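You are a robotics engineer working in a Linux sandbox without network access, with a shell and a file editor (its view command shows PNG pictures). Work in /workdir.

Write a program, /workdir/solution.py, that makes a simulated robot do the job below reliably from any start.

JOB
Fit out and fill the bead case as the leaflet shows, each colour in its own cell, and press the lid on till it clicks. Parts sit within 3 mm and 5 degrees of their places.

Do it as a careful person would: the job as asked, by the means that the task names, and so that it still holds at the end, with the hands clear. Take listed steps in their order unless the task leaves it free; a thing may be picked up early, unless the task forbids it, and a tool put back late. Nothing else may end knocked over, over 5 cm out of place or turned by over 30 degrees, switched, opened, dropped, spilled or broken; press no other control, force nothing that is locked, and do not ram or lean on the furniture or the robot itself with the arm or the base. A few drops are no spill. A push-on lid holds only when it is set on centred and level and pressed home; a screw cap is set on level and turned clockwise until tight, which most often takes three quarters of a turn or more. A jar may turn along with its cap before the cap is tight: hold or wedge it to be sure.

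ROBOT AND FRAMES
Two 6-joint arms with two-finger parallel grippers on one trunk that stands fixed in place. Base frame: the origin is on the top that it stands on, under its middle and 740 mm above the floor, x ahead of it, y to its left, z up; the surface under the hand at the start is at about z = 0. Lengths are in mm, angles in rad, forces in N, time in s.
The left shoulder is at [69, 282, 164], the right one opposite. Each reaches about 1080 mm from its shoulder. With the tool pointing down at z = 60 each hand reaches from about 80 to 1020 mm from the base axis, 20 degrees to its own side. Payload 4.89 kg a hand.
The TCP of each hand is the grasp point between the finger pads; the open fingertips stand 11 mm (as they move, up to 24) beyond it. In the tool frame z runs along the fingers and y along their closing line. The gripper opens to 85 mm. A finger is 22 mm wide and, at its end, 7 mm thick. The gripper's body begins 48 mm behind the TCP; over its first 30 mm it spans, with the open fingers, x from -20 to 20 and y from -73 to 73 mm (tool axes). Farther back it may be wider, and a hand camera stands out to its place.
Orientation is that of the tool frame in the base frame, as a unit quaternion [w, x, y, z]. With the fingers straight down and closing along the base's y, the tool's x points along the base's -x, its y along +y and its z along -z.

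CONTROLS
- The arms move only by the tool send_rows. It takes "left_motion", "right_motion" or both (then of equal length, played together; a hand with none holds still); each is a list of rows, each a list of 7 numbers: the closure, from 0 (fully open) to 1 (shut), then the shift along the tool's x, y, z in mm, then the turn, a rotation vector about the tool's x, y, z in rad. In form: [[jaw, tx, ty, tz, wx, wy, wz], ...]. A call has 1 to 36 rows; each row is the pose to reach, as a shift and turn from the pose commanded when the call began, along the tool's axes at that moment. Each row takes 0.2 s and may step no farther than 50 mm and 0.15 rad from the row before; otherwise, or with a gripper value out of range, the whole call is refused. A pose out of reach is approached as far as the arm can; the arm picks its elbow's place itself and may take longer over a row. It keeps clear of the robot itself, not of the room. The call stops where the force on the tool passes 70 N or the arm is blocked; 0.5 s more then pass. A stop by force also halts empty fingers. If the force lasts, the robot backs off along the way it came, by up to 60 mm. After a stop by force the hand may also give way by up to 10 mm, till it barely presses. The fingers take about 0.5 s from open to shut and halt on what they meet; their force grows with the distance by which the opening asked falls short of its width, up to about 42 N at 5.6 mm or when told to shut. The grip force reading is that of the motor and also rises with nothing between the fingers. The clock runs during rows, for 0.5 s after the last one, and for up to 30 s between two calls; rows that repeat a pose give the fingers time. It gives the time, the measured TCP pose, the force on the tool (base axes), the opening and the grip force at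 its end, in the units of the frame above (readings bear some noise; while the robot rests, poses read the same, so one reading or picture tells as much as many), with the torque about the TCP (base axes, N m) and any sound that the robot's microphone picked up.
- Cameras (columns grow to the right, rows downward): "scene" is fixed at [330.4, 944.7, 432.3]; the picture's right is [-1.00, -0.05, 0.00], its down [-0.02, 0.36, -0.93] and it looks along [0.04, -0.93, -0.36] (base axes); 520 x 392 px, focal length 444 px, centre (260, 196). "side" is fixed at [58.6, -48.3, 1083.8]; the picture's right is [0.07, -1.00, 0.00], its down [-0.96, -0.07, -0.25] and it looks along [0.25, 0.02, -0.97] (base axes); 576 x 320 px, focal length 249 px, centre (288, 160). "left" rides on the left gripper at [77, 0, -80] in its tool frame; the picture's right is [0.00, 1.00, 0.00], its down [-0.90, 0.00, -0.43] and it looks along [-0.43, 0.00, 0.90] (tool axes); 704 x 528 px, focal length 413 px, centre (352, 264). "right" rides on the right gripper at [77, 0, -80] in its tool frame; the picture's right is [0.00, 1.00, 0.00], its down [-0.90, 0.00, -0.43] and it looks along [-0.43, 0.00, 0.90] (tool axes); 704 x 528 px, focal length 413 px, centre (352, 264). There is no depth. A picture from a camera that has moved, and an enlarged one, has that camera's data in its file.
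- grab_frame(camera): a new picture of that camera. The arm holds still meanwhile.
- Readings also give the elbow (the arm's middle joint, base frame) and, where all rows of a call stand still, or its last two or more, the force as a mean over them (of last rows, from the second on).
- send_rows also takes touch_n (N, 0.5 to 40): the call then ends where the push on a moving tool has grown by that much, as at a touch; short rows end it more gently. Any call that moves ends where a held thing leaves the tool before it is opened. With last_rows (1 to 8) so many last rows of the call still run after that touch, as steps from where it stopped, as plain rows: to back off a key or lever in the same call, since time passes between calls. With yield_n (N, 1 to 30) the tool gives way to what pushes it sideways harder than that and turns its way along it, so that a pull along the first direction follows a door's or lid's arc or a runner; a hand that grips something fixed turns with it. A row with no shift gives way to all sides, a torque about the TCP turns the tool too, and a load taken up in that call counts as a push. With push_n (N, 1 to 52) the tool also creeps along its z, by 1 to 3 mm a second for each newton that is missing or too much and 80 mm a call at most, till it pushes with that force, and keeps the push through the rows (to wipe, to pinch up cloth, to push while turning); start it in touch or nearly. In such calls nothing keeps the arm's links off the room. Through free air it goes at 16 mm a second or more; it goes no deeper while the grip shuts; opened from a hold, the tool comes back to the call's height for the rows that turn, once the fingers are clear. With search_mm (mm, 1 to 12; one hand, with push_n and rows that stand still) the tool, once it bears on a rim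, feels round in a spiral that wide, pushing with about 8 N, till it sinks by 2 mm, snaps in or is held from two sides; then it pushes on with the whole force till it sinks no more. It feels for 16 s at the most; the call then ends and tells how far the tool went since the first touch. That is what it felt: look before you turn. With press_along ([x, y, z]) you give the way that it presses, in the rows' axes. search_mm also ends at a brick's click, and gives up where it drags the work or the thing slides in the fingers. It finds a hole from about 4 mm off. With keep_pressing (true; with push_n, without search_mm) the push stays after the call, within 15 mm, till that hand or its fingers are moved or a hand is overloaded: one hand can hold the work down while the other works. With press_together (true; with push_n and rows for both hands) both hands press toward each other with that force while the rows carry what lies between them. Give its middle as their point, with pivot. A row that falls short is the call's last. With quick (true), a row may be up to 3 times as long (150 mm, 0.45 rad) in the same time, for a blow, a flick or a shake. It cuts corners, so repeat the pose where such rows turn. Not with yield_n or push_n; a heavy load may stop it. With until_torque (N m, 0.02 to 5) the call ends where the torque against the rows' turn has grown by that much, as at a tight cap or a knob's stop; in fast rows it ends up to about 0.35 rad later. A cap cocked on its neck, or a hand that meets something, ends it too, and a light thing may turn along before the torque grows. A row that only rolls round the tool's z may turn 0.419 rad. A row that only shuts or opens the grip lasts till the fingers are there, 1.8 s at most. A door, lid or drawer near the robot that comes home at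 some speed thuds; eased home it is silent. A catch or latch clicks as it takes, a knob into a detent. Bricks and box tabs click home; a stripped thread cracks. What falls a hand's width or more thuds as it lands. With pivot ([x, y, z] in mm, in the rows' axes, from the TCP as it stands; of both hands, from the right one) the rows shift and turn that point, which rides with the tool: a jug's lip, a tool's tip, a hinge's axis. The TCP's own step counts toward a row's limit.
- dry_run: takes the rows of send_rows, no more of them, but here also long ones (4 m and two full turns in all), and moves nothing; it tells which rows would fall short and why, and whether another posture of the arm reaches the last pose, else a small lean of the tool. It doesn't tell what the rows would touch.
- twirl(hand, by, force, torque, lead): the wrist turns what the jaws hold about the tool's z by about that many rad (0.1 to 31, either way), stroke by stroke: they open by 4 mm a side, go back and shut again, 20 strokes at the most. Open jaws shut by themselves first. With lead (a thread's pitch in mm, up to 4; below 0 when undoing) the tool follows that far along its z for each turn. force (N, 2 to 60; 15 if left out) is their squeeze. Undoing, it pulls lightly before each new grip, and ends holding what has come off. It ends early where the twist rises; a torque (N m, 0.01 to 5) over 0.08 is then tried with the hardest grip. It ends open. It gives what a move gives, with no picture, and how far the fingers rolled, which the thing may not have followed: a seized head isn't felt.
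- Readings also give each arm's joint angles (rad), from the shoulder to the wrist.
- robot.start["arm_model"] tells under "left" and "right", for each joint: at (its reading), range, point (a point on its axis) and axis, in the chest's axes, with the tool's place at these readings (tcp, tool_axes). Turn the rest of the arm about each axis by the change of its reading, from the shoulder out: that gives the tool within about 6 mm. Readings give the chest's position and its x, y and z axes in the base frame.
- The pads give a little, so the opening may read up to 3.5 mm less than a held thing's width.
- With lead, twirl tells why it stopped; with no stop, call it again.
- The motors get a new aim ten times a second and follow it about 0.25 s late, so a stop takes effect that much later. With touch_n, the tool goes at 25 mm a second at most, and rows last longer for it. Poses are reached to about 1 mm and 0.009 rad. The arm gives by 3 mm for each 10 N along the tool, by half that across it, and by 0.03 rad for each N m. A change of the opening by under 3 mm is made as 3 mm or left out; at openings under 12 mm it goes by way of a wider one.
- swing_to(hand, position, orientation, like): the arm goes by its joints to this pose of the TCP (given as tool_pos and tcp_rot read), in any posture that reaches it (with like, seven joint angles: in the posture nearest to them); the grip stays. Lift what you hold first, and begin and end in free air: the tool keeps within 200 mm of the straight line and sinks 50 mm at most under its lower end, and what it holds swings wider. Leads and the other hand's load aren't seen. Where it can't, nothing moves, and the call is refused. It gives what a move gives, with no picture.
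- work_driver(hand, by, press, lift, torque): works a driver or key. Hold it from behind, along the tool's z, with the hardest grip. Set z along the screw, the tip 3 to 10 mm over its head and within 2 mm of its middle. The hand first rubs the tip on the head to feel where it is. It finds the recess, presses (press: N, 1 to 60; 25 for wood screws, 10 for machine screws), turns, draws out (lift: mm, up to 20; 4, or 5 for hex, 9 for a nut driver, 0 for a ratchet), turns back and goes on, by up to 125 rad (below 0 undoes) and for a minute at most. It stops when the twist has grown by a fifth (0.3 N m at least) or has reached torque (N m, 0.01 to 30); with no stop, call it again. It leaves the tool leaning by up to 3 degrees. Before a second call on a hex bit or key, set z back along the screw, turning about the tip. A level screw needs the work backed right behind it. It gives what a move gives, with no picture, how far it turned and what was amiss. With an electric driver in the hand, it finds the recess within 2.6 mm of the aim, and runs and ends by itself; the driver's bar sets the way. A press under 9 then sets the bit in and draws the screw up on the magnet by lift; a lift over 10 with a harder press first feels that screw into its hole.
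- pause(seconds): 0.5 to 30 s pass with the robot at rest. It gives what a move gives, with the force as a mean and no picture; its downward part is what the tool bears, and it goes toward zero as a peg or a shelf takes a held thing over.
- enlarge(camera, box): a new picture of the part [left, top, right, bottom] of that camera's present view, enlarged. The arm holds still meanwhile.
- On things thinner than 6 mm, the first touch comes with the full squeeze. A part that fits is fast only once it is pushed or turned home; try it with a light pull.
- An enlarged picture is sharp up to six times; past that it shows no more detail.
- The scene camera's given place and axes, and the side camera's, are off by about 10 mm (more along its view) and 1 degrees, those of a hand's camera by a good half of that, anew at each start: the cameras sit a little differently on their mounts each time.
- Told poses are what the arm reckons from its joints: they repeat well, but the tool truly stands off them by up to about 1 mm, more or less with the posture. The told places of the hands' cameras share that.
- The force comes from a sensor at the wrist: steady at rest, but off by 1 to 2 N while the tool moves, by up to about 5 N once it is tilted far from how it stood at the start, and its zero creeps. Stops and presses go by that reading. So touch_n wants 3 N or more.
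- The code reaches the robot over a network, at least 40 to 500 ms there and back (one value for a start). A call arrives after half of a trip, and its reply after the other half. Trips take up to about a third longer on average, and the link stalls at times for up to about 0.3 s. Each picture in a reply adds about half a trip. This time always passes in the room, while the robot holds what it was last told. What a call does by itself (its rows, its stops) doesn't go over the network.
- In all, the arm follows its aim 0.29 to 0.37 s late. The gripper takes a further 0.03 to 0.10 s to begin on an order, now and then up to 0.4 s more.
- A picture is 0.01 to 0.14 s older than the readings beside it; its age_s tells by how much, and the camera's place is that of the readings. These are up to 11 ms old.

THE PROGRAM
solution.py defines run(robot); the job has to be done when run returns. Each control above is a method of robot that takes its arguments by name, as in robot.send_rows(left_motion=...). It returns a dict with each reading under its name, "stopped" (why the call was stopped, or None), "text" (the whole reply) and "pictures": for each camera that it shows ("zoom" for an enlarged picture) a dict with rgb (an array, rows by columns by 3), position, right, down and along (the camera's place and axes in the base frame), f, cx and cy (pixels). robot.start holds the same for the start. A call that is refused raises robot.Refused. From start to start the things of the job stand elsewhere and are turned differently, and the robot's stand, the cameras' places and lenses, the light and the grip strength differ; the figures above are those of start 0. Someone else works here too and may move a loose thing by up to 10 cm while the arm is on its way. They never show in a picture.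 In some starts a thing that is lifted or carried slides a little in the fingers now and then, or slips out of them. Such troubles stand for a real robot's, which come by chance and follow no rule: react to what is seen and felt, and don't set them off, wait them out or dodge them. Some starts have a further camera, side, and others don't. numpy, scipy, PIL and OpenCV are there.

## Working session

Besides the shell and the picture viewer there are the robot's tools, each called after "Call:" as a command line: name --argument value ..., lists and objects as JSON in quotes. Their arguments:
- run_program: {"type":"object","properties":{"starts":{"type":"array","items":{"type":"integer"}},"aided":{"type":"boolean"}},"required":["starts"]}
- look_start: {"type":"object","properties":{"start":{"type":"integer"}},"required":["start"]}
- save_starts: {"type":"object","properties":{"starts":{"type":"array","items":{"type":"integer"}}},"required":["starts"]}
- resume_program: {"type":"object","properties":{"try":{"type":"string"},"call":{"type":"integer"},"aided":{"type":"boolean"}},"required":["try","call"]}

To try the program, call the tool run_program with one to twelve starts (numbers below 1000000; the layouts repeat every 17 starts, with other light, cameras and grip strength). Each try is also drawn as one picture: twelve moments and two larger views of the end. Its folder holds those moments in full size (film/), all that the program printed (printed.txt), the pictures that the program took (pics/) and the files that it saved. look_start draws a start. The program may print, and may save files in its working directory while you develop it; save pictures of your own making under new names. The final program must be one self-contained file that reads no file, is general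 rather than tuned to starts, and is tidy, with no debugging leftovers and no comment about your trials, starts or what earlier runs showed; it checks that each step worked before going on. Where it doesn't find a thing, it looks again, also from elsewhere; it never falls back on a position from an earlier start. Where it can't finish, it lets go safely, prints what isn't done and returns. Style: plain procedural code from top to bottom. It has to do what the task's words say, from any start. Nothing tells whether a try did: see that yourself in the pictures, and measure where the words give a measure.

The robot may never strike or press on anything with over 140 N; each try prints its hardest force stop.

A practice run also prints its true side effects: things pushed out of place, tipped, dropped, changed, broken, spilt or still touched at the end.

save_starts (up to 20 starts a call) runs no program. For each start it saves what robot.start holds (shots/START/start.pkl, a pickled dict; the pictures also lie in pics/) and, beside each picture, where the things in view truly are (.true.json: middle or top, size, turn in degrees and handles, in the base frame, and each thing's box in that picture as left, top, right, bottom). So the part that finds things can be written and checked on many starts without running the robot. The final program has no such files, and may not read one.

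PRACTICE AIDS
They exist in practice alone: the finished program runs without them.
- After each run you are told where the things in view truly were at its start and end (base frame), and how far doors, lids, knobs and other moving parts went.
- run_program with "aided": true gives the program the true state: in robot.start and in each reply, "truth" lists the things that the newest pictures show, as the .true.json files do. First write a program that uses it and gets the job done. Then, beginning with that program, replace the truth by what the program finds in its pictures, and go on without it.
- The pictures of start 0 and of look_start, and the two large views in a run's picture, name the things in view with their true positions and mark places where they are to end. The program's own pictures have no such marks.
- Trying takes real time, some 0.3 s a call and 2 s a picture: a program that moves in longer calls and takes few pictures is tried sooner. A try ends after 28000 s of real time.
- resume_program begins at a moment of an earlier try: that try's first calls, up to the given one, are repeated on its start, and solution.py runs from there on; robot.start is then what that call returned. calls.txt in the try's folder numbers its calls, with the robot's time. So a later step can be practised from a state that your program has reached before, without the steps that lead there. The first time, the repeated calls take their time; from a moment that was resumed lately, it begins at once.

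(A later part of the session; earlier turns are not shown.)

View /workdir/tmp/m_scene0.png

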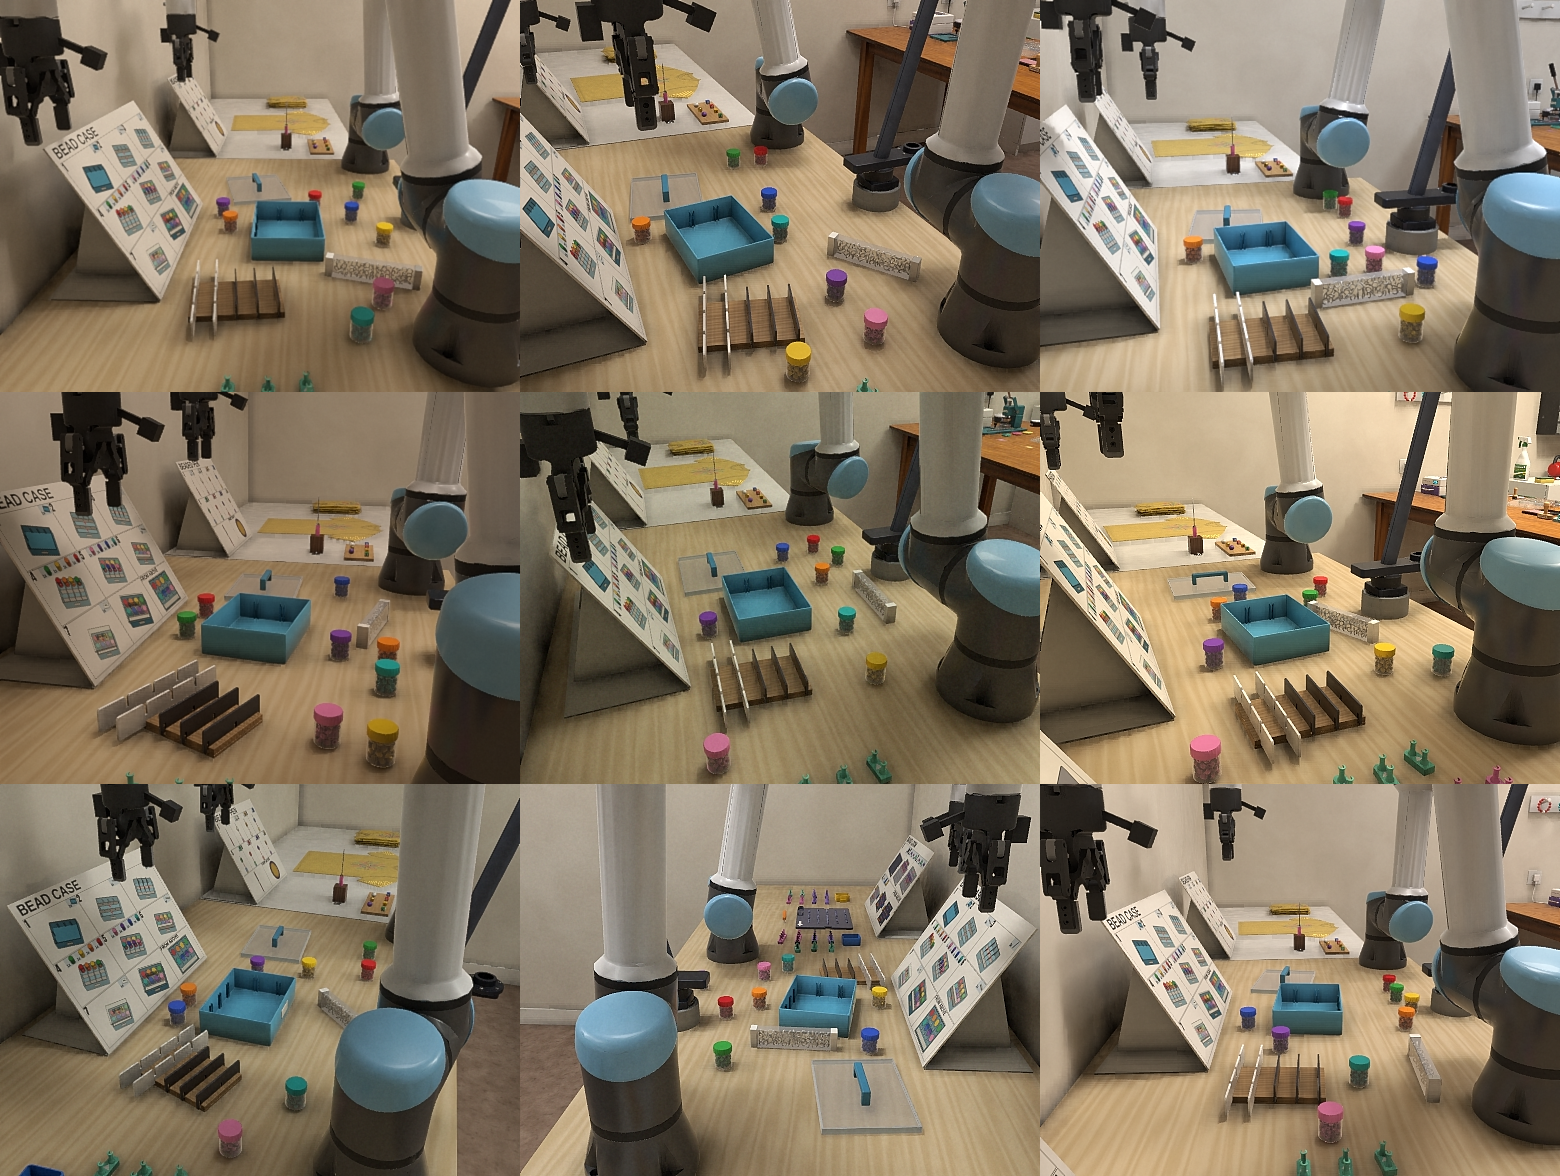

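View /workdir/tmp/m_side0.png

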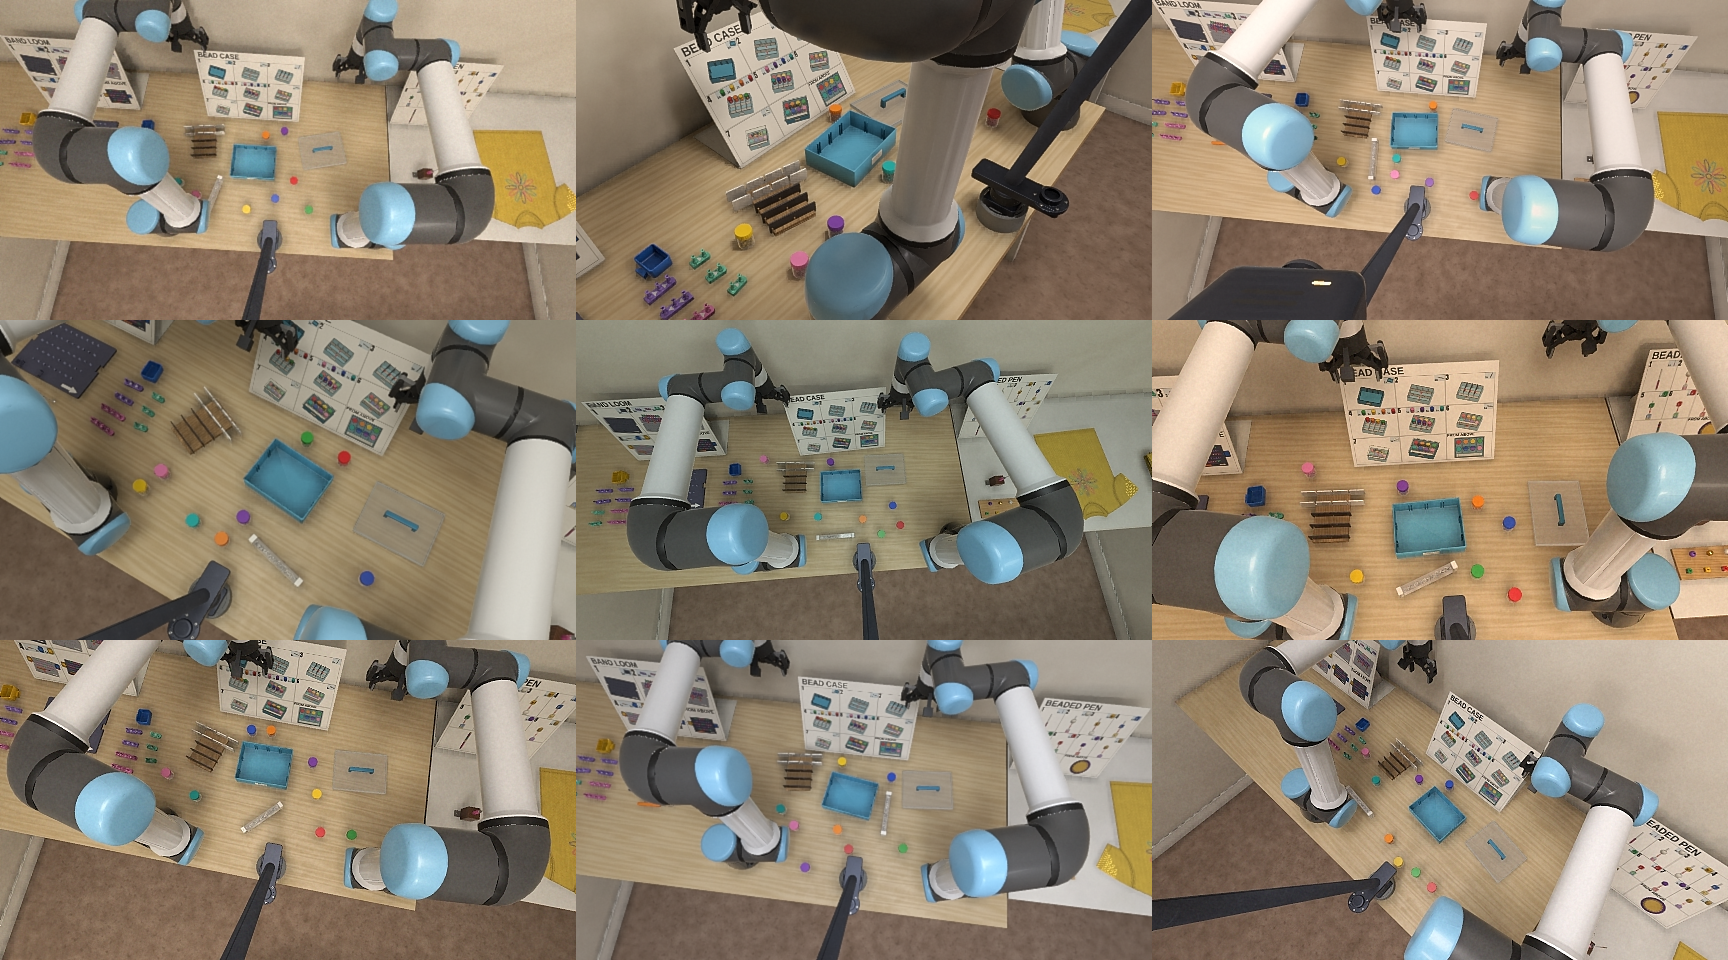

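```bash
cd /workdir; python3 -c "
import pickle, json, numpy as np
for s in range(17):
    d=pickle.load(open(f'shots/{s}/start.pkl','rb'))
    th={}
    for c in ['side','scene']:
        for t in json.load(open(f'shots/{s}/pics/000_{c}.true.json'))['things']:
            th[(t['name'],tuple(t['centre']))]=t
    o={}
    for k,t in sorted(th.items()):
        o.setdefault(t['name'],[]).append((int(t['centre'][0]),int(t['centre'][1]))+((int(t['yaw']),) if t['name']!='bead pot' else ()))
    print(s,'case',o['bead case'],'lid',o.get('case lid'),'clip',o.get('clip box'),'long',o['long divider'],'sh',o['short divider'][0],'L',[int(x) for x in d['left_tool_pos']],'R',[int(x) for x in d['right_tool_pos']], d['arm_model']['left']['point'][0], d['arm_model']['right']['point'][0])
    print('     ',o['bead pot'])
"
cat > solution.py <<'EOF'
import numpy as np
from scipy.spatial.transform import Rotation as Rot
from PIL import Image

def run(robot):
    st = robot.start
    def rot(q): return Rot.from_quat([q[1],q[2],q[3],q[0]]).as_matrix()
    cmd = {h:(np.array(st[h+'_tool_pos']), rot(st[h+'_tcp_rot'])) for h in ('left','right')}
    def go(h,p,R,jaw=0):
        p0,R0 = cmd[h]
        d = R0.T@(np.array(p)-p0); w = Rot.from_matrix(R0.T@R).as_rotvec()
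        n = int(max(np.linalg.norm(d)/40, np.linalg.norm(w)/0.13))+1
        rows=[[jaw]+list(d*(i+1)/n)+list(w*(i+1)/n) for i in range(n)]
        r=robot.send_rows(**{h+'_motion':rows})
        print(r['text'], list(r.keys()), list(r['pictures']))
        cmd[h]=(np.array(p,float),R)
        return r
    D = np.array([[-1,0,0],[0,1,0],[0,0,-1.]])
    go('left',[350,200,330],D)
    R = Rot.from_euler('y',-30,degrees=True).as_matrix()@D
    go('left',[400,110,250],R)
    r=robot.grab_frame(camera='left')
    print(r['text'])
    for box in [[100,50,350,250],[350,50,600,250],[100,200,350,400],[350,200,600,400]]:
        r=robot.enlarge(camera='left',box=box)
        print(r['text'], {k:v for k,v in r['pictures']['zoom'].items() if k!='rgb'}, r['pictures']['zoom']['rgb'].shape)
    go('left',[380,92,150],D)
    go('left',[480,320,150],D)
    go('right',[460,-200,150],D)
EOF
```

```text
0 case [(312, 92, -90)] lid [(393, -203, -77)] clip [(164, 248, -15)] long [(433, 327, -84), (466, 330, -84)] sh (334, 315, -84) L [664, 324, 291] R [583, -257, 303] [60.0, 420.0, 0.0] [60.0, -420.0, 0.0]
      [(113, 104), (125, -151), (160, 319), (163, -10), (208, 402), (243, -83), (438, 51), (464, -30)]
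1 case [(370, 51, -84)] lid [(418, -183, -100)] clip [(134, 207, -52)] long [(419, 268, -105), (451, 260, -105)] sh (323, 294, -105) L [506, 241, 343] R [643, -388, 245] [60.0, 420.0, 0.0] [60.0, -420.0, 0.0]
      [(161, -278), (226, -56), (227, 368), (229, -288), (234, 261), (249, 62), (359, 391), (494, -28)]
2 case [(302, 44, -86)] lid [(337, -186, -98)] clip [(174, 195, -176)] long [(372, 284, -93), (405, 282, -93)] sh (273, 288, -93) L [555, 79, 311] R [478, -293, 277] [60.0, 420.0, 0.0] [60.0, -420.0, 0.0]
      [(52, 164), (66, -209), (82, -270), (100, -36), (118, 100), (150, 315), (182, 102), (418, -19)]
3 case [(347, -24, 83)] lid [(388, -324, -90)] clip [(150, -95, 75)] long [(409, 250, -114), (439, 236, -114)] sh (319, 290, -114) L [543, 139, 251] R [509, -234, 304] [60.0, 420.0, 0.0] [60.0, -420.0, 0.0]
      [(131, 47), (136, 135), (147, 303), (204, 28), (208, 279), (216, -308), (470, -123), (473, -11)]
4 case [(333, 83, -90)] lid [(408, -131, -91)] clip [(109, 119, 90)] long [(431, 297, -93), (464, 296, -93)] sh (332, 302, -93) L [611, 304, 288] R [538, -154, 316] [60.0, 420.0, 0.0] [60.0, -420.0, 0.0]
      [(104, -83), (137, -170), (175, -6), (200, 193), (213, 344), (227, -146), (454, 128), (490, 443)]
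5 case [(271, 49, -88)] lid [(302, -319, 177)] clip [(135, 60, 112)] long [(364, 316, -92), (397, 315, -92)] sh (265, 319, -92) L [528, 189, 352] R [613, -326, 306] [60.0, 420.0, 0.0] [60.0, -420.0, 0.0]
      [(67, 280), (78, -157), (143, -70), (150, 240), (269, -171), (336, -92), (398, 116), (473, 388)]
6 case [(346, 95, -89)] lid [(395, -252, -85)] clip [(159, 65, -44)] long [(409, 305, -106), (440, 296, -106)] sh (313, 332, -106) L [537, 161, 303] R [551, -241, 303] [60.0, 420.0, 0.0] [60.0, -420.0, 0.0]
      [(145, -143), (156, -250), (190, 314), (252, 435), (276, -108), (390, -74), (471, 170), (482, 98)]
7 case [(305, 49, 81)] lid [(369, -244, 95)] clip [(253, -93, -2)] long [(419, 269, -85), (451, 271, -85)] sh (320, 260, -85) L [642, 353, 271] R [537, -161, 314] [60.0, 420.0, 0.0] [60.0, -420.0, 0.0]
      [(20, 176), (102, 30), (128, -166), (166, 243), (169, 80), (223, 305), (397, -99), (437, 99)]
8 case [(340, 25, 83)] lid [(379, -239, -102)] clip [(175, 302, -97)] long [(451, 317, -96), (483, 314, -96)] sh (352, 327, -96) L [655, 381, 285] R [517, -217, 342] [60.0, 420.0, 0.0] [60.0, -420.0, 0.0]
      [(102, 9), (113, -145), (116, -66), (141, 97), (285, 316), (351, 451), (407, 184), (470, 71)]
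9 case [(343, -38, -86)] lid [(361, -344, 79)] clip [(235, -73, 92)] long [(448, 143, -91), (481, 142, -91)] sh (349, 144, -91) L [465, 94, 351] R [616, -356, 323] [60.0, 420.0, 0.0] [60.0, -420.0, 0.0]
      [(114, 278), (137, 15), (160, -265), (185, 222), (310, 243), (315, -192), (435, -186), (468, -81)]
10 case [(330, 27, -178)] lid [(487, -291, 67)] clip [(104, -101, 100)] long [(446, 225, -90), (479, 225, -90)] sh (347, 225, -90) L [606, 208, 273] R [504, -324, 263] [60.0, 420.0, 0.0] [60.0, -420.0, 0.0]
      [(171, 107), (172, 228), (214, -161), (279, -119), (284, 330), (341, -219), (344, -124), (412, 136)]
11 case [(313, -1, -86)] lid [(468, -361, 172)] clip [(152, -158, 162)] long [(423, 202, -87), (456, 204, -87)] sh (324, 198, -87) L [549, 259, 274] R [602, -228, 322] [60.0, 420.0, 0.0] [60.0, -420.0, 0.0]
      [(136, -32), (173, 150), (182, 40), (232, -301), (299, 306), (404, -178), (448, -68), (470, 368)]
12 case [(332, 0, -90)] lid [(439, -216, -91)] clip [(158, -19, 90)] long [(409, 242, -112), (440, 230, -112)] sh (317, 279, -112) L [553, 92, 332] R [599, -361, 312] [60.0, 420.0, 0.0] [60.0, -420.0, 0.0]
      [(118, 203), (121, -262), (129, -199), (227, 258), (235, -140), (305, 140), (315, -222), (477, -73)]
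13 case [(362, -39, -92)] lid [(433, -333, -89)] clip [(180, 79, 94)] long [(448, 238, -91), (481, 238, -91)] sh (349, 239, -91) L [557, 61, 318] R [531, -513, 267] [60.0, 420.0, 0.0] [60.0, -420.0, 0.0]
      [(75, -113), (191, -247), (194, 254), (226, -79), (229, 314), (272, -232), (352, 107), (402, -181)]
14 case [(293, 22, -94)] lid [(407, -330, -114)] clip [(125, -13, 80)] long [(426, 218, -86), (459, 221, -86)] sh (328, 211, -86) L [551, 101, 259] R [483, -389, 248] [60.0, 420.0, 0.0] [60.0, -420.0, 0.0]
      [(38, -131), (99, 126), (130, -291), (234, -227), (334, 324), (421, 6), (485, -24), (555, 320)]
15 case [(337, -12, -91)] lid [(350, -291, -103)] clip [(192, 63, -79)] long [(409, 207, -80), (442, 212, -80)] sh (312, 189, -80) L [607, 182, 282] R [519, -213, 323] [60.0, 420.0, 0.0] [60.0, -420.0, 0.0]
      [(160, -261), (220, -77), (232, 277), (325, 348), (459, -102), (463, -24), (471, 46), (496, 284)]
16 case [(269, -17, -88)] lid [(428, -338, -93)] clip [(159, 203, 120)] long [(397, 255, -86), (430, 258, -86)] sh (298, 247, -86) L [536, 164, 297] R [499, -255, 353] [60.0, 420.0, 0.0] [60.0, -420.0, 0.0]
      [(66, 101), (91, -274), (131, -146), (234, 345), (269, -229), (310, 347), (421, -70), (507, 290)]
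```

Call:
run_program --starts '[0]' --aided true

```text
start 0: the program ran to its end; ended at 11 s after 10 calls; force stops 0; side effects: none; picture: runs/002_start0/film.png
truly, at the start (base frame, mm): bead case middle [312.0, 92.0, 26.0], turned -90.0 degrees; long divider middle [466.0, 330.0, 19.0], turned -84.0 degrees; long divider middle [433.0, 327.0, 19.0], turned -84.0 degrees; short divider middle [334.0, 315.0, 19.0], turned -84.0 degrees; short divider middle [367.0, 319.0, 19.0], turned -84.0 degrees; short divider middle [400.0, 323.0, 19.0], turned -84.0 degrees; bead pot middle [243.0, -83.0, 21.0], turned -36.0 degrees; bead pot middle [438.0, 51.0, 21.0], turned -8.0 degrees; bead pot middle [113.0, 104.0, 21.0], turned -166.0 degrees; bead pot middle [125.0, -151.0, 21.0], turned 176.0 degrees; bead pot middle [208.0, 402.0, 21.0], turned 128.0 degrees; bead pot middle [163.0, -10.0, 21.0], turned -161.0 degrees; bead pot middle [464.0, -30.0, 21.0], turned 177.0 degrees; bead pot middle [160.0, 319.0, 21.0], turned -61.0 degrees; clip box middle [164.0, 248.0, 20.0], turned -15.0 degrees; case lid middle [393.0, -203.0, 19.0], turned -77.0 degrees
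truly, at the end (base frame, mm): bead case middle [312.0, 92.0, 26.0], turned -90.0 degrees; long divider middle [466.0, 330.0, 19.0], turned -84.0 degrees; long divider middle [433.0, 327.0, 19.0], turned -84.0 degrees; short divider middle [334.0, 315.0, 19.0], turned -84.0 degrees; short divider middle [367.0, 319.0, 19.0], turned -84.0 degrees; short divider middle [400.0, 323.0, 19.0], turned -84.0 degrees; bead pot middle [243.0, -83.0, 21.0], turned -36.0 degrees; bead pot middle [438.0, 51.0, 21.0], turned -8.0 degrees; bead pot middle [113.0, 104.0, 21.0], turned -166.0 degrees; bead pot middle [125.0, -151.0, 21.0], turned 176.0 degrees; bead pot middle [208.0, 402.0, 21.0], turned 128.0 degrees; bead pot middle [163.0, -10.0, 21.0], turned -161.0 degrees; bead pot middle [464.0, -30.0, 21.0], turned 177.0 degrees; bead pot middle [160.0, 319.0, 21.0], turned -61.0 degrees; clip box middle [164.0, 248.0, 20.0], turned -15.0 degrees; case lid middle [393.0, -203.0, 19.0], turned -77.0 degrees
', 'right_elbow', "left joints allow a turn about the tool's z of", 'chest position', 'chest axes', 'truth', 'pictures'] []
time_s: 8.7
left_tool_pos: [479.9, 320.5, 150.3]
left_tcp_rot: [-0.002, 0.001, 1.0, -0.002]
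left_contact_force: [0.4, -0.5, -0.1]
left_moment: [0.07, 0.04, 0.0]
left_opening: 85.1
left_grasp_force: 0.0
left_joint angles: [-0.086, -0.068, 0.0, 2.161, 2.089, 1.567, -0.087]
left_elbow: [32.0, 411.0, 588.1]
right_tool_pos: [583.8, -257.1, 303.1]
right_tcp_rot: [0.001, 0.0, 1.0, 0.001]
right_contact_force: [0.3, 0.2, 0.2]
right_moment: [-0.03, 0.03, 0.01]
right_opening: 85.1
right_grasp_force: 0.1
right_joint angles: [0.054, 0.098, 0.0, 1.58, 1.681, 1.569, 0.054]
right_elbow: [101.0, -411.1, 587.2]
left joints allow a turn about the tool's z of: [2.967, -3.142]
chest position: [-0.1, 0.0, 164.0]
chest axes: [[1.0, 0.0, 0.0], [0.0, 1.0, 0.0], [0.0, 0.0, 1.0]] ['stopped', 'text', 'time_s', 'left_tool_pos', 'left_tcp_rot', 'left_contact_force', 'left_moment', 'left_opening', 'left_grasp_force', 'left_joint angles', 'left_elbow', 'right_tool_pos', 'right_tcp_rot', 'right_contact_force', 'right_moment', 'right_opening', 'right_grasp_force', 'right_joint angles', 'right_elbow', "left joints allow a turn about the tool's z of", 'chest position', 'chest axes', 'truth', 'pictures'] []
time_s: 10.7
left_tool_pos: [479.6, 320.5, 150.1]
left_tcp_rot: [-0.001, 0.001, 1.0, 0.0]
left_contact_force: [0.2, -0.6, -0.1]
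left_moment: [0.07, 0.0, 0.0]
left_opening: 85.1
left_grasp_force: 0.1
left_joint angles: [-0.084, -0.068, 0.0, 2.162, 2.091, 1.571, -0.086]
left_elbow: [31.0, 411.1, 588.0]
right_tool_pos: [459.8, -199.7, 150.1]
right_tcp_rot: [0.001, 0.0, 1.0, 0.0]
right_contact_force: [-0.3, 0.1, 0.1]
right_moment: [0.01, -0.05, 0.0]
right_opening: 85.1
right_grasp_force: 0.1
right_joint angles: [0.206, -0.007, 0.0, 2.105, 2.1, 1.571, 0.206]
right_elbow: [54.9, -414.1, 588.8]
right joints allow a turn about the tool's z of: [2.793, -3.142]
chest position: [-0.1, 0.0, 164.0]
chest axes: [[1.0, 0.0, 0.0], [0.0, 1.0, 0.0], [0.0, 0.0, 1.0]] ['stopped', 'text', 'time_s', 'left_tool_pos', 'left_tcp_rot', 'left_contact_force', 'left_moment', 'left_opening', 'left_grasp_force', 'left_joint angles', 'left_elbow', 'right_tool_pos', 'right_tcp_rot', 'right_contact_force', 'right_moment', 'right_opening', 'right_grasp_force', 'right_joint angles', 'right_elbow', "right joints allow a turn about the tool's z of", 'chest position', 'chest axes', 'truth', 'pictures'] []
```

```bash
cd /workdir; ls -R runs/002_start0; cat runs/002_start0/calls.txt; grep -n -A3 "zoom\|enlarg" runs/002_start0/printed.txt | cut -c1-400 | head -40
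```

```text
runs/002_start0:
calls.txt
film
film.png
pics
printed.txt
solution.py

runs/002_start0/film:
00_0s.png
01_0s.png
02_0s.png
03_7s.png
04_7s.png
05_7s.png
06_7s.png
07_7s.png
08_7s.png
09_11s.png
10_11s.png
11_11s.png

runs/002_start0/pics:
000_left.json
000_left.png
000_right.json
000_right.png
000_scene.json
000_scene.png
000_side.json
000_side.png
003_left.json
003_left.png
004_zoom.json
004_zoom.png
005_zoom.json
005_zoom.png
006_zoom.json
006_zoom.png
007_zoom.json
007_zoom.png
1 2.5 s send_rows
2 4.3 s send_rows
3 4.3 s grab_frame
4 4.5 s enlarge
5 4.6 s enlarge
6 4.7 s enlarge
7 4.8 s enlarge
8 6.6 s send_rows
9 8.7 s send_rows
10 10.7 s send_rows
```

View /workdir/runs/002_start0/pics/003_left.png

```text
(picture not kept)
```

```bash
cd /workdir; cat runs/002_start0/pics/004_zoom.json; file runs/002_start0/pics/004_zoom.png; grep -n "'f'" runs/002_start0/printed.txt | cut -c1-600; sed -n 36,60p runs/002_start0/printed.txt | cut -c1-300
```

```text
{"position": [292.4, 112.1, 281.8], "right": [0.0022, 1.0, 0.0012], "down": [0.5688, -0.0023, 0.8225], "along": [0.8225, -0.0011, -0.5688], "f": 1090.4, "cx": 687.3, "cy": 565.0, "age_s": 0.044}42:2.64 times; it has an f, cx and cy of its own {'position': array([292.4, 112.1, 281.8]), 'right': array([0.0022, 1.    , 0.0012]), 'down': array([ 0.5688, -0.0023,  0.8225]), 'along': array([ 0.8225, -0.0011, -0.5688]), 'f': 1090.4, 'cx': 687.3, 'cy': 565.0, 'age_s': 0.044} (528, 704, 3)
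43:2.64 times; it has an f, cx and cy of its own {'position': array([292.4, 112.1, 281.8]), 'right': array([2.3e-03, 1.0e+00, 9.0e-04]), 'down': array([ 0.5686, -0.0021,  0.8226]), 'along': array([ 0.8226, -0.0013, -0.5686]), 'f': 1090.4, 'cx': 27.3, 'cy': 565.0, 'age_s': 0.031} (528, 704, 3)
44:2.64 times; it has an f, cx and cy of its own {'position': array([292.4, 112.2, 281.8]), 'right': array([2.4e-03, 1.0e+00, 8.0e-04]), 'down': array([ 0.5686, -0.002 ,  0.8226]), 'along': array([ 0.8226, -0.0014, -0.5686]), 'f': 1090.4, 'cx': 687.3, 'cy': 169.0, 'age_s': 0.041} (528, 704, 3)
45:2.64 times; it has an f, cx and cy of its own {'position': array([292.4, 112.2, 281.8]), 'right': array([2.4e-03, 1.0e+00, 7.0e-04]), 'down': array([ 0.5685, -0.002 ,  0.8226]), 'along': array([ 0.8226, -0.0014, -0.5685]), 'f': 1090.4, 'cx': 27.3, 'cy': 169.0, 'age_s': 0.027} (528, 704, 3)
right_joint angles: [0.054, 0.098, 0.0, 1.58, 1.681, 1.571, 0.054]
right_elbow: [101.0, -411.1, 587.2]
left joints allow a turn about the tool's z of: [3.491, -2.443]
chest position: [-0.1, 0.0, 164.0]
chest axes: [[1.0, 0.0, 0.0], [0.0, 1.0, 0.0], [0.0, 0.0, 1.0]] ['stopped', 'text', 'time_s', 'left_tool_pos', 'left_tcp_rot', 'left_contact_force', 'left_moment', 'left_opening', 'left_grasp_force', 'left_joint angles', 'left_elbow', 'right_tool_pos', 'right_tcp_rot', 'right_contact_force', 'right_
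taken
2.64 times; it has an f, cx and cy of its own {'position': array([292.4, 112.1, 281.8]), 'right': array([0.0022, 1.    , 0.0012]), 'down': array([ 0.5688, -0.0023,  0.8225]), 'along': array([ 0.8225, -0.0011, -0.5688]), 'f': 1090.4, 'cx': 687.3, 'cy': 565.0, 'age_s': 0.044} (528, 704, 3)
2.64 times; it has an f, cx and cy of its own {'position': array([292.4, 112.1, 281.8]), 'right': array([2.3e-03, 1.0e+00, 9.0e-04]), 'down': array([ 0.5686, -0.0021,  0.8226]), 'along': array([ 0.8226, -0.0013, -0.5686]), 'f': 1090.4, 'cx': 27.3, 'cy': 565.0, 'age_s': 0.031} (528, 704, 3)
2.64 times; it has an f, cx and cy of its own {'position': array([292.4, 112.2, 281.8]), 'right': array([2.4e-03, 1.0e+00, 8.0e-04]), 'down': array([ 0.5686, -0.002 ,  0.8226]), 'along': array([ 0.8226, -0.0014, -0.5686]), 'f': 1090.4, 'cx': 687.3, 'cy': 169.0, 'age_s': 0.041} (528, 704, 3)
2.64 times; it has an f, cx and cy of its own {'position': array([292.4, 112.2, 281.8]), 'right': array([2.4e-03, 1.0e+00, 7.0e-04]), 'down': array([ 0.5685, -0.002 ,  0.8226]), 'along': array([ 0.8226, -0.0014, -0.5685]), 'f': 1090.4, 'cx': 27.3, 'cy': 169.0, 'age_s': 0.027} (528, 704, 3)
time_s: 6.6
left_tool_pos: [379.7, 92.5, 150.0]
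left_tcp_rot: [-0.002, 0.001, 1.0, 0.0]
left_contact_force: [0.5, -0.1, 0.2]
left_moment: [0.01, 0.07, 0.02]
left_opening: 85.1
left_grasp_force: 0.0
left_joint angles: [0.499, -0.002, 0.0, 2.1, 2.094, 1.569, 0.497]
left_elbow: [55.9, 414.0, 588.9]
right_tool_pos: [583.8, -257.2, 303.0]
right_tcp_rot: [0.001, 0.0, 1.0, 0.0]
right_contact_force: [-0.1, 0.1, 0.0]
right_moment: [-0.03, -0.01, 0.01]
right_opening: 85.1
right_grasp_force: 0.2bash: file: command not found
```

```bash
cd /workdir; cat > solution.py <<'EOF'
import numpy as np, pickle
from scipy.spatial.transform import Rotation as Rot
from PIL import Image

def run(robot):
    st = robot.start
    def rot(q): return Rot.from_quat([q[1],q[2],q[3],q[0]]).as_matrix()
    cmd = {h:(np.array(st[h+'_tool_pos']), rot(st[h+'_tcp_rot'])) for h in ('left','right')}
    def go(h,p,R,jaw=0):
        p0,R0 = cmd[h]
        d = R0.T@(np.array(p)-p0); w = Rot.from_matrix(R0.T@R).as_rotvec()
        n = int(max(np.linalg.norm(d)/40, np.linalg.norm(w)/0.13))+1
        rows=[[jaw]+list(d*(i+1)/n)+list(w*(i+1)/n) for i in range(n)]
        r=robot.send_rows(**{h+'_motion':rows})
        print(r['stopped'], r[h+'_tool_pos'])
        cmd[h]=(np.array(p,float),R)
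        return r
    D = np.array([[-1,0,0],[0,1,0],[0,0,-1.]])
    T={}
    for t in st['truth']['things'] if isinstance(st['truth'],dict) else st['truth']:
        T.setdefault(t['name'],[]).append(t)
    go('left',[350,200,350],D)
    R = Rot.from_euler('y',-25,degrees=True).as_matrix()@D
    go('left',[440,60,300],R)
    r=robot.grab_frame(camera='left')
    r=robot.enlarge(camera='left',box=[30,50,380,310])
    r=robot.enlarge(camera='left',box=[330,50,680,310])
    r=robot.enlarge(camera='left',box=[30,220,380,480])
    r=robot.enlarge(camera='left',box=[330,220,680,480])
    R = Rot.from_euler('y',25,degrees=True).as_matrix()@D
    for name,h in [('bead case','left'),('long divider','left'),('clip box','left')]:
        c=np.array(T[name][0]['centre'])
        go(h,[c[0]+10,c[1],130],D)
        robot.grab_frame(camera=h)
        go(h,[c[0]+40,c[1],130],R)
        robot.grab_frame(camera=h)
    go('left',[350,300,300],D)
    c=np.array(T['case lid'][0]['centre'])
    go('right',[c[0]+10,c[1],130],D)
    robot.grab_frame(camera='right')
    go('right',[c[0]+40,c[1],130],R)
    robot.grab_frame(camera='right')
EOF
```

```text
(no output)
```

Call:
run_program --starts '[0,3,10]' --aided true

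```text
start 0: the program ran to its end; ended at 23 s after 24 calls; force stops 0; side effects: none; picture: runs/003_start0/film.png
truly, at the start (base frame, mm): bead case middle [312.0, 92.0, 26.0], turned -90.0 degrees; long divider middle [466.0, 330.0, 19.0], turned -84.0 degrees; long divider middle [433.0, 327.0, 19.0], turned -84.0 degrees; short divider middle [334.0, 315.0, 19.0], turned -84.0 degrees; short divider middle [367.0, 319.0, 19.0], turned -84.0 degrees; short divider middle [400.0, 323.0, 19.0], turned -84.0 degrees; bead pot middle [243.0, -83.0, 21.0], turned -36.0 degrees; bead pot middle [438.0, 51.0, 21.0], turned -8.0 degrees; bead pot middle [113.0, 104.0, 21.0], turned -166.0 degrees; bead pot middle [125.0, -151.0, 21.0], turned 176.0 degrees; bead pot middle [208.0, 402.0, 21.0], turned 128.0 degrees; bead pot middle [163.0, -10.0, 21.0], turned -161.0 degrees; bead pot middle [464.0, -30.0, 21.0], turned 177.0 degrees; bead pot middle [160.0, 319.0, 21.0], turned -61.0 degrees; clip box middle [164.0, 248.0, 20.0], turned -15.0 degrees; case lid middle [393.0, -203.0, 19.0], turned -77.0 degrees
truly, at the end (base frame, mm): bead case middle [312.0, 92.0, 26.0], turned -90.0 degrees; long divider middle [466.0, 330.0, 19.0], turned -84.0 degrees; long divider middle [433.0, 327.0, 19.0], turned -84.0 degrees; short divider middle [334.0, 315.0, 19.0], turned -84.0 degrees; short divider middle [367.0, 319.0, 19.0], turned -84.0 degrees; short divider middle [400.0, 323.0, 19.0], turned -84.0 degrees; bead pot middle [243.0, -83.0, 21.0], turned -36.0 degrees; bead pot middle [438.0, 51.0, 21.0], turned -8.0 degrees; bead pot middle [113.0, 104.0, 21.0], turned -166.0 degrees; bead pot middle [125.0, -151.0, 21.0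], turned 176.0 degrees; bead pot middle [208.0, 402.0, 21.0], turned 128.0 degrees; bead pot middle [163.0, -10.0, 21.0], turned -161.0 degrees; bead pot middle [464.0, -30.0, 21.0], turned 177.0 degrees; bead pot middle [160.0, 319.0, 21.0], turned -61.0 degrees; clip box middle [164.0, 248.0, 20.0], turned -15.0 degrees; case lid middle [393.0, -203.0, 19.0], turned -77.0 degrees
None [349.9, 200.6, 350.3]
None [439.7, 59.9, 299.8]
None [321.4, 92.4, 130.4]
None [351.6, 92.8, 130.0]
None [475.9, 330.5, 130.0]
None [505.9, 330.4, 130.0]
None [175.1, 248.9, 130.2]
None [204.9, 249.1, 130.2]
None [351.4, 301.3, 299.7]
None [403.0, -203.0, 130.5]
None [432.9, -202.6, 130.2]

start 3: the program ran to its end; ended at 30 s after 24 calls; force stops 0; side effects: none; picture: runs/003_start3/film.png
truly, at the start (base frame, mm): bead case middle [347.0, -24.0, 26.0], turned 83.0 degrees; long divider middle [439.0, 236.0, 19.0], turned -114.0 degrees; long divider middle [409.0, 250.0, 19.0], turned -114.0 degrees; short divider middle [319.0, 290.0, 19.0], turned -114.0 degrees; short divider middle [349.0, 277.0, 19.0], turned -114.0 degrees; short divider middle [379.0, 263.0, 19.0], turned -114.0 degrees; bead pot middle [470.0, -123.0, 21.0], turned 92.0 degrees; bead pot middle [131.0, 47.0, 21.0], turned 26.0 degrees; bead pot middle [147.0, 303.0, 21.0], turned 97.0 degrees; bead pot middle [473.0, -11.0, 21.0], turned 91.0 degrees; bead pot middle [136.0, 135.0, 21.0], turned -152.0 degrees; bead pot middle [216.0, -308.0, 21.0], turned 152.0 degrees; bead pot middle [204.0, 28.0, 21.0], turned 81.0 degrees; bead pot middle [208.0, 279.0, 21.0], turned 2.0 degrees; clip box middle [150.0, -95.0, 20.0], turned 75.0 degrees; case lid middle [388.0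, -324.0, 19.0], turned -90.0 degrees
truly, at the end (base frame, mm): bead case middle [347.0, -24.0, 26.0], turned 83.0 degrees; long divider middle [439.0, 236.0, 19.0], turned -114.0 degrees; long divider middle [409.0, 250.0, 19.0], turned -114.0 degrees; short divider middle [319.0, 290.0, 19.0], turned -114.0 degrees; short divider middle [349.0, 277.0, 19.0], turned -114.0 degrees; short divider middle [379.0, 263.0, 19.0], turned -114.0 degrees; bead pot middle [470.0, -123.0, 21.0], turned 92.0 degrees; bead pot middle [131.0, 47.0, 21.0], turned 26.0 degrees; bead pot middle [147.0, 303.0, 21.0], turned 97.0 degrees; bead pot middle [473.0, -11.0, 21.0], turned 91.0 degrees; bead pot middle [136.0, 135.0, 21.0], turned -152.0 degrees; bead pot middle [216.0, -308.0, 21.0], turned 152.0 degrees; bead pot middle [204.0, 28.0, 21.0], turned 81.0 degrees; bead pot middle [208.0, 279.0, 21.0], turned 2.0 degrees; clip box middle [150.0, -95.0, 20.0], turned 75.0 degrees; case lid middle [388.0, -324.0, 19.0], turned -90.0 degrees
None [350.2, 200.3, 349.5]
None [439.2, 59.9, 299.9]
None [356.7, -24.1, 129.6]
None [386.9, -23.6, 130.0]
None [448.8, 236.2, 130.3]
None [478.9, 235.9, 130.2]
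None [159.7, -95.4, 130.3]
None [190.0, -95.6, 130.3]
None [349.6, 300.0, 299.8]
None [397.3, -323.9, 130.8]
None [427.8, -324.1, 130.3]

start 10: the program ran to its end; ended at 26 s after 24 calls; force stops 0; side effects: none; picture: runs/003_start10/film.png
truly, at the start (base frame, mm): bead case middle [330.0, 27.0, 26.0], turned -178.0 degrees; long divider middle [479.0, 225.0, 19.0], turned -90.0 degrees; long divider middle [446.0, 225.0, 19.0], turned -90.0 degrees; short divider middle [347.0, 225.0, 19.0], turned -90.0 degrees; short divider middle [380.0, 225.0, 19.0], turned -90.0 degrees; short divider middle [413.0, 225.0, 19.0], turned -90.0 degrees; bead pot middle [341.0, -219.0, 21.0], turned -173.0 degrees; bead pot middle [344.0, -124.0, 21.0], turned -49.0 degrees; bead pot middle [171.0, 107.0, 21.0], turned -7.0 degrees; bead pot middle [279.0, -119.0, 21.0], turned -175.0 degrees; bead pot middle [284.0, 330.0, 21.0], turned -108.0 degrees; bead pot middle [214.0, -161.0, 21.0], turned 179.0 degrees; bead pot middle [412.0, 136.0, 21.0], turned 92.0 degrees; bead pot middle [172.0, 228.0, 21.0], turned 140.0 degrees; clip box middle [104.0, -101.0, 20.0], turned 100.0 degrees; case lid middle [487.0, -291.0, 19.0], turned 67.0 degrees
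truly, at the end (base frame, mm): bead case middle [330.0, 27.0, 26.0], turned -178.0 degrees; long divider middle [479.0, 225.0, 19.0], turned -90.0 degrees; long divider middle [446.0, 225.0, 19.0], turned -90.0 degrees; short divider middle [347.0, 225.0, 19.0], turned -90.0 degrees; short divider middle [380.0, 225.0, 19.0], turned -90.0 degrees; short divider middle [413.0, 225.0, 19.0], turned -90.0 degrees; bead pot middle [341.0, -219.0, 21.0], turned -173.0 degrees; bead pot middle [344.0, -124.0, 21.0], turned -49.0 degrees; bead pot middle [171.0, 107.0, 21.0], turned -7.0 degrees; bead pot middle [279.0, -119.0, 21.0], turned -175.0 degrees; bead pot middle [284.0, 330.0, 21.0], turned -108.0 degrees; bead pot middle [214.0, -161.0, 21.0], turned 179.0 degrees; bead pot middle [412.0, 136.0, 21.0], turned 92.0 degrees; bead pot middle [172.0, 228.0, 21.0], turned 140.0 degrees; clip box middle [104.0, -101.0, 20.0], turned 100.0 degrees; case lid middle [487.0, -291.0, 19.0], turned 67.0 degrees
None [349.5, 200.3, 349.8]
None [439.7, 60.0, 300.0]
None [339.2, 26.6, 130.0]
None [370.0, 26.6, 130.2]
None [489.2, 225.0, 130.1]
None [518.9, 225.0, 130.4]
None [113.1, -101.3, 130.0]
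None [144.0, -101.3, 130.4]
None [349.4, 300.0, 299.9]
None [496.5, -291.0, 130.4]
None [526.8, -291.0, 130.4]
```

```bash
cd /workdir; ls runs/003_start0/pics | grep png; python3 -c "
from PIL import Image
im=Image.new('RGB',(1408,1056))
for i,n in enumerate([4,5,6,7]):
    im.paste(Image.open(f'runs/003_start0/pics/{n:03d}_zoom.png'),((i%2)*704,(i//2)*528))
im.rotate(180).save('tmp/a.png')
im=Image.new('RGB',(1408,528))
for i,n in enumerate([3,10]):
    im.paste(Image.open(f'runs/003_start{n}/pics/003_left.png').rotate(180),((i%2)*704,(i//2)*528))
im.save('tmp/b.png')
"
```

```text
000_left.png
000_right.png
000_scene.png
000_side.png
003_left.png
004_zoom.png
005_zoom.png
006_zoom.png
007_zoom.png
010_left.png
012_left.png
014_left.png
017_left.png
019_left.png
021_left.png
025_right.png
027_right.png
```

View /workdir/tmp/a.png

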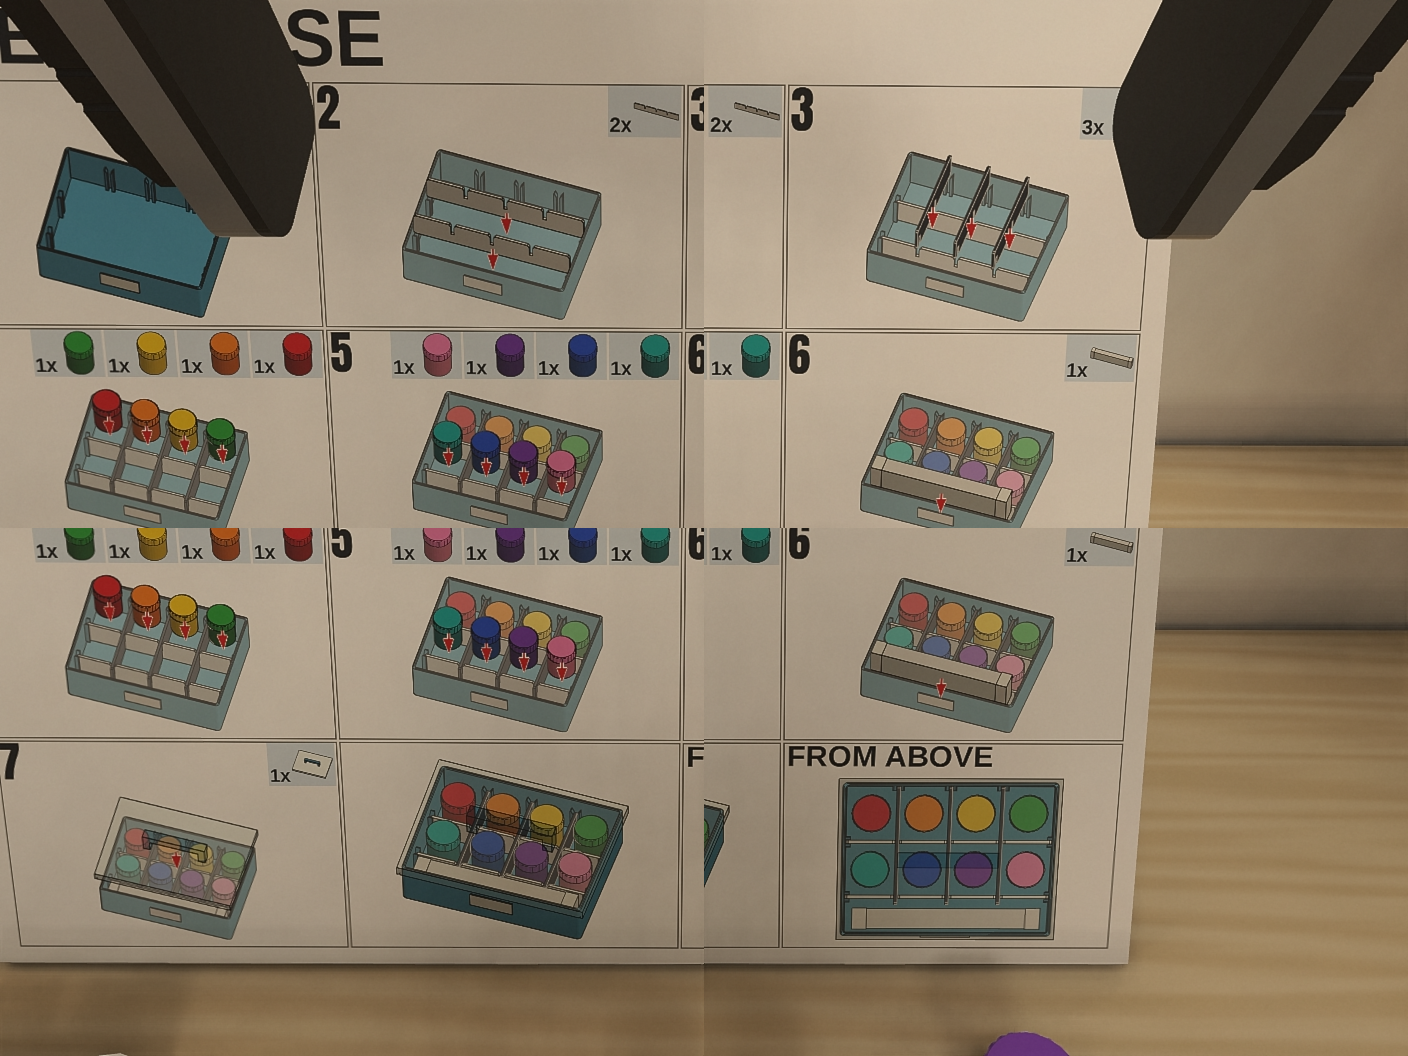

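View /workdir/tmp/b.png

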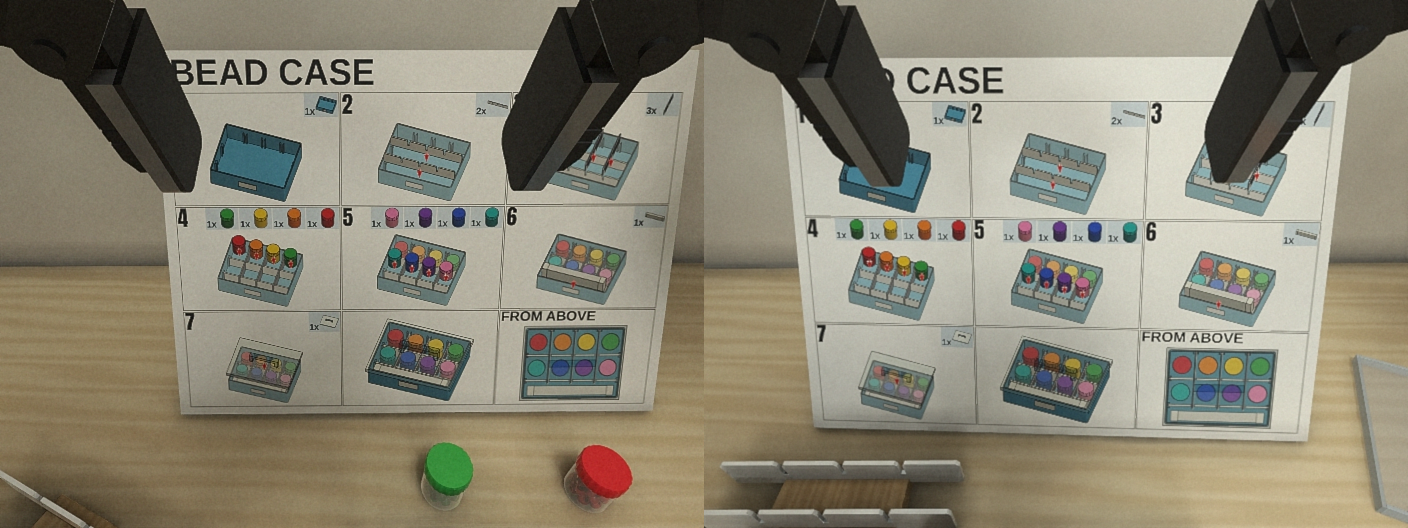

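```bash
cd /workdir; cat > mont.py <<'EOF'
import sys
from PIL import Image
def mont(files,out,cols=2,size=None):
    ims=[Image.open(f).convert('RGB') for f in files]
    w,h=size or ims[0].size
    rows=(len(ims)+cols-1)//cols
    im=Image.new('RGB',(w*cols,h*rows))
    for i,a in enumerate(ims): im.paste(a.resize((w,h)),((i%cols)*w,(i//cols)*h))
    im.save(out)
if __name__=='__main__':
    cols=int(sys.argv[2]); 
    files=sys.argv[3:]
    size=None
    if cols>2:
        w,h=Image.open(files[0]).size
        s=min(1,1600/(cols*w)); size=(int(w*s),int(h*s))
    mont(files,sys.argv[1],cols,size)
EOF
P=runs/003_start0/pics; python3 mont.py tmp/a.png 2 $P/010_left.png $P/012_left.png $P/014_left.png $P/017_left.png;  python3 mont.py tmp/b.png 2 $P/019_left.png $P/021_left.png $P/025_right.png $P/027_right.png; cat runs/003_start0/calls.txt
```

```text
1 2.5 s send_rows
2 4.3 s send_rows
3 4.3 s grab_frame
4 4.5 s enlarge
5 4.6 s enlarge
6 4.7 s enlarge
7 4.8 s enlarge
8 6.8 s send_rows
9 6.8 s grab_frame
10 8.4 s send_rows
11 8.5 s grab_frame
12 10.7 s send_rows
13 10.8 s grab_frame
14 12.3 s send_rows
15 12.4 s grab_frame
16 15.0 s send_rows
17 15.1 s grab_frame
18 16.6 s send_rows
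19 16.7 s grab_frame
20 18.7 s send_rows
21 20.8 s send_rows
22 20.9 s grab_frame
23 22.5 s send_rows
24 22.5 s grab_frame
```

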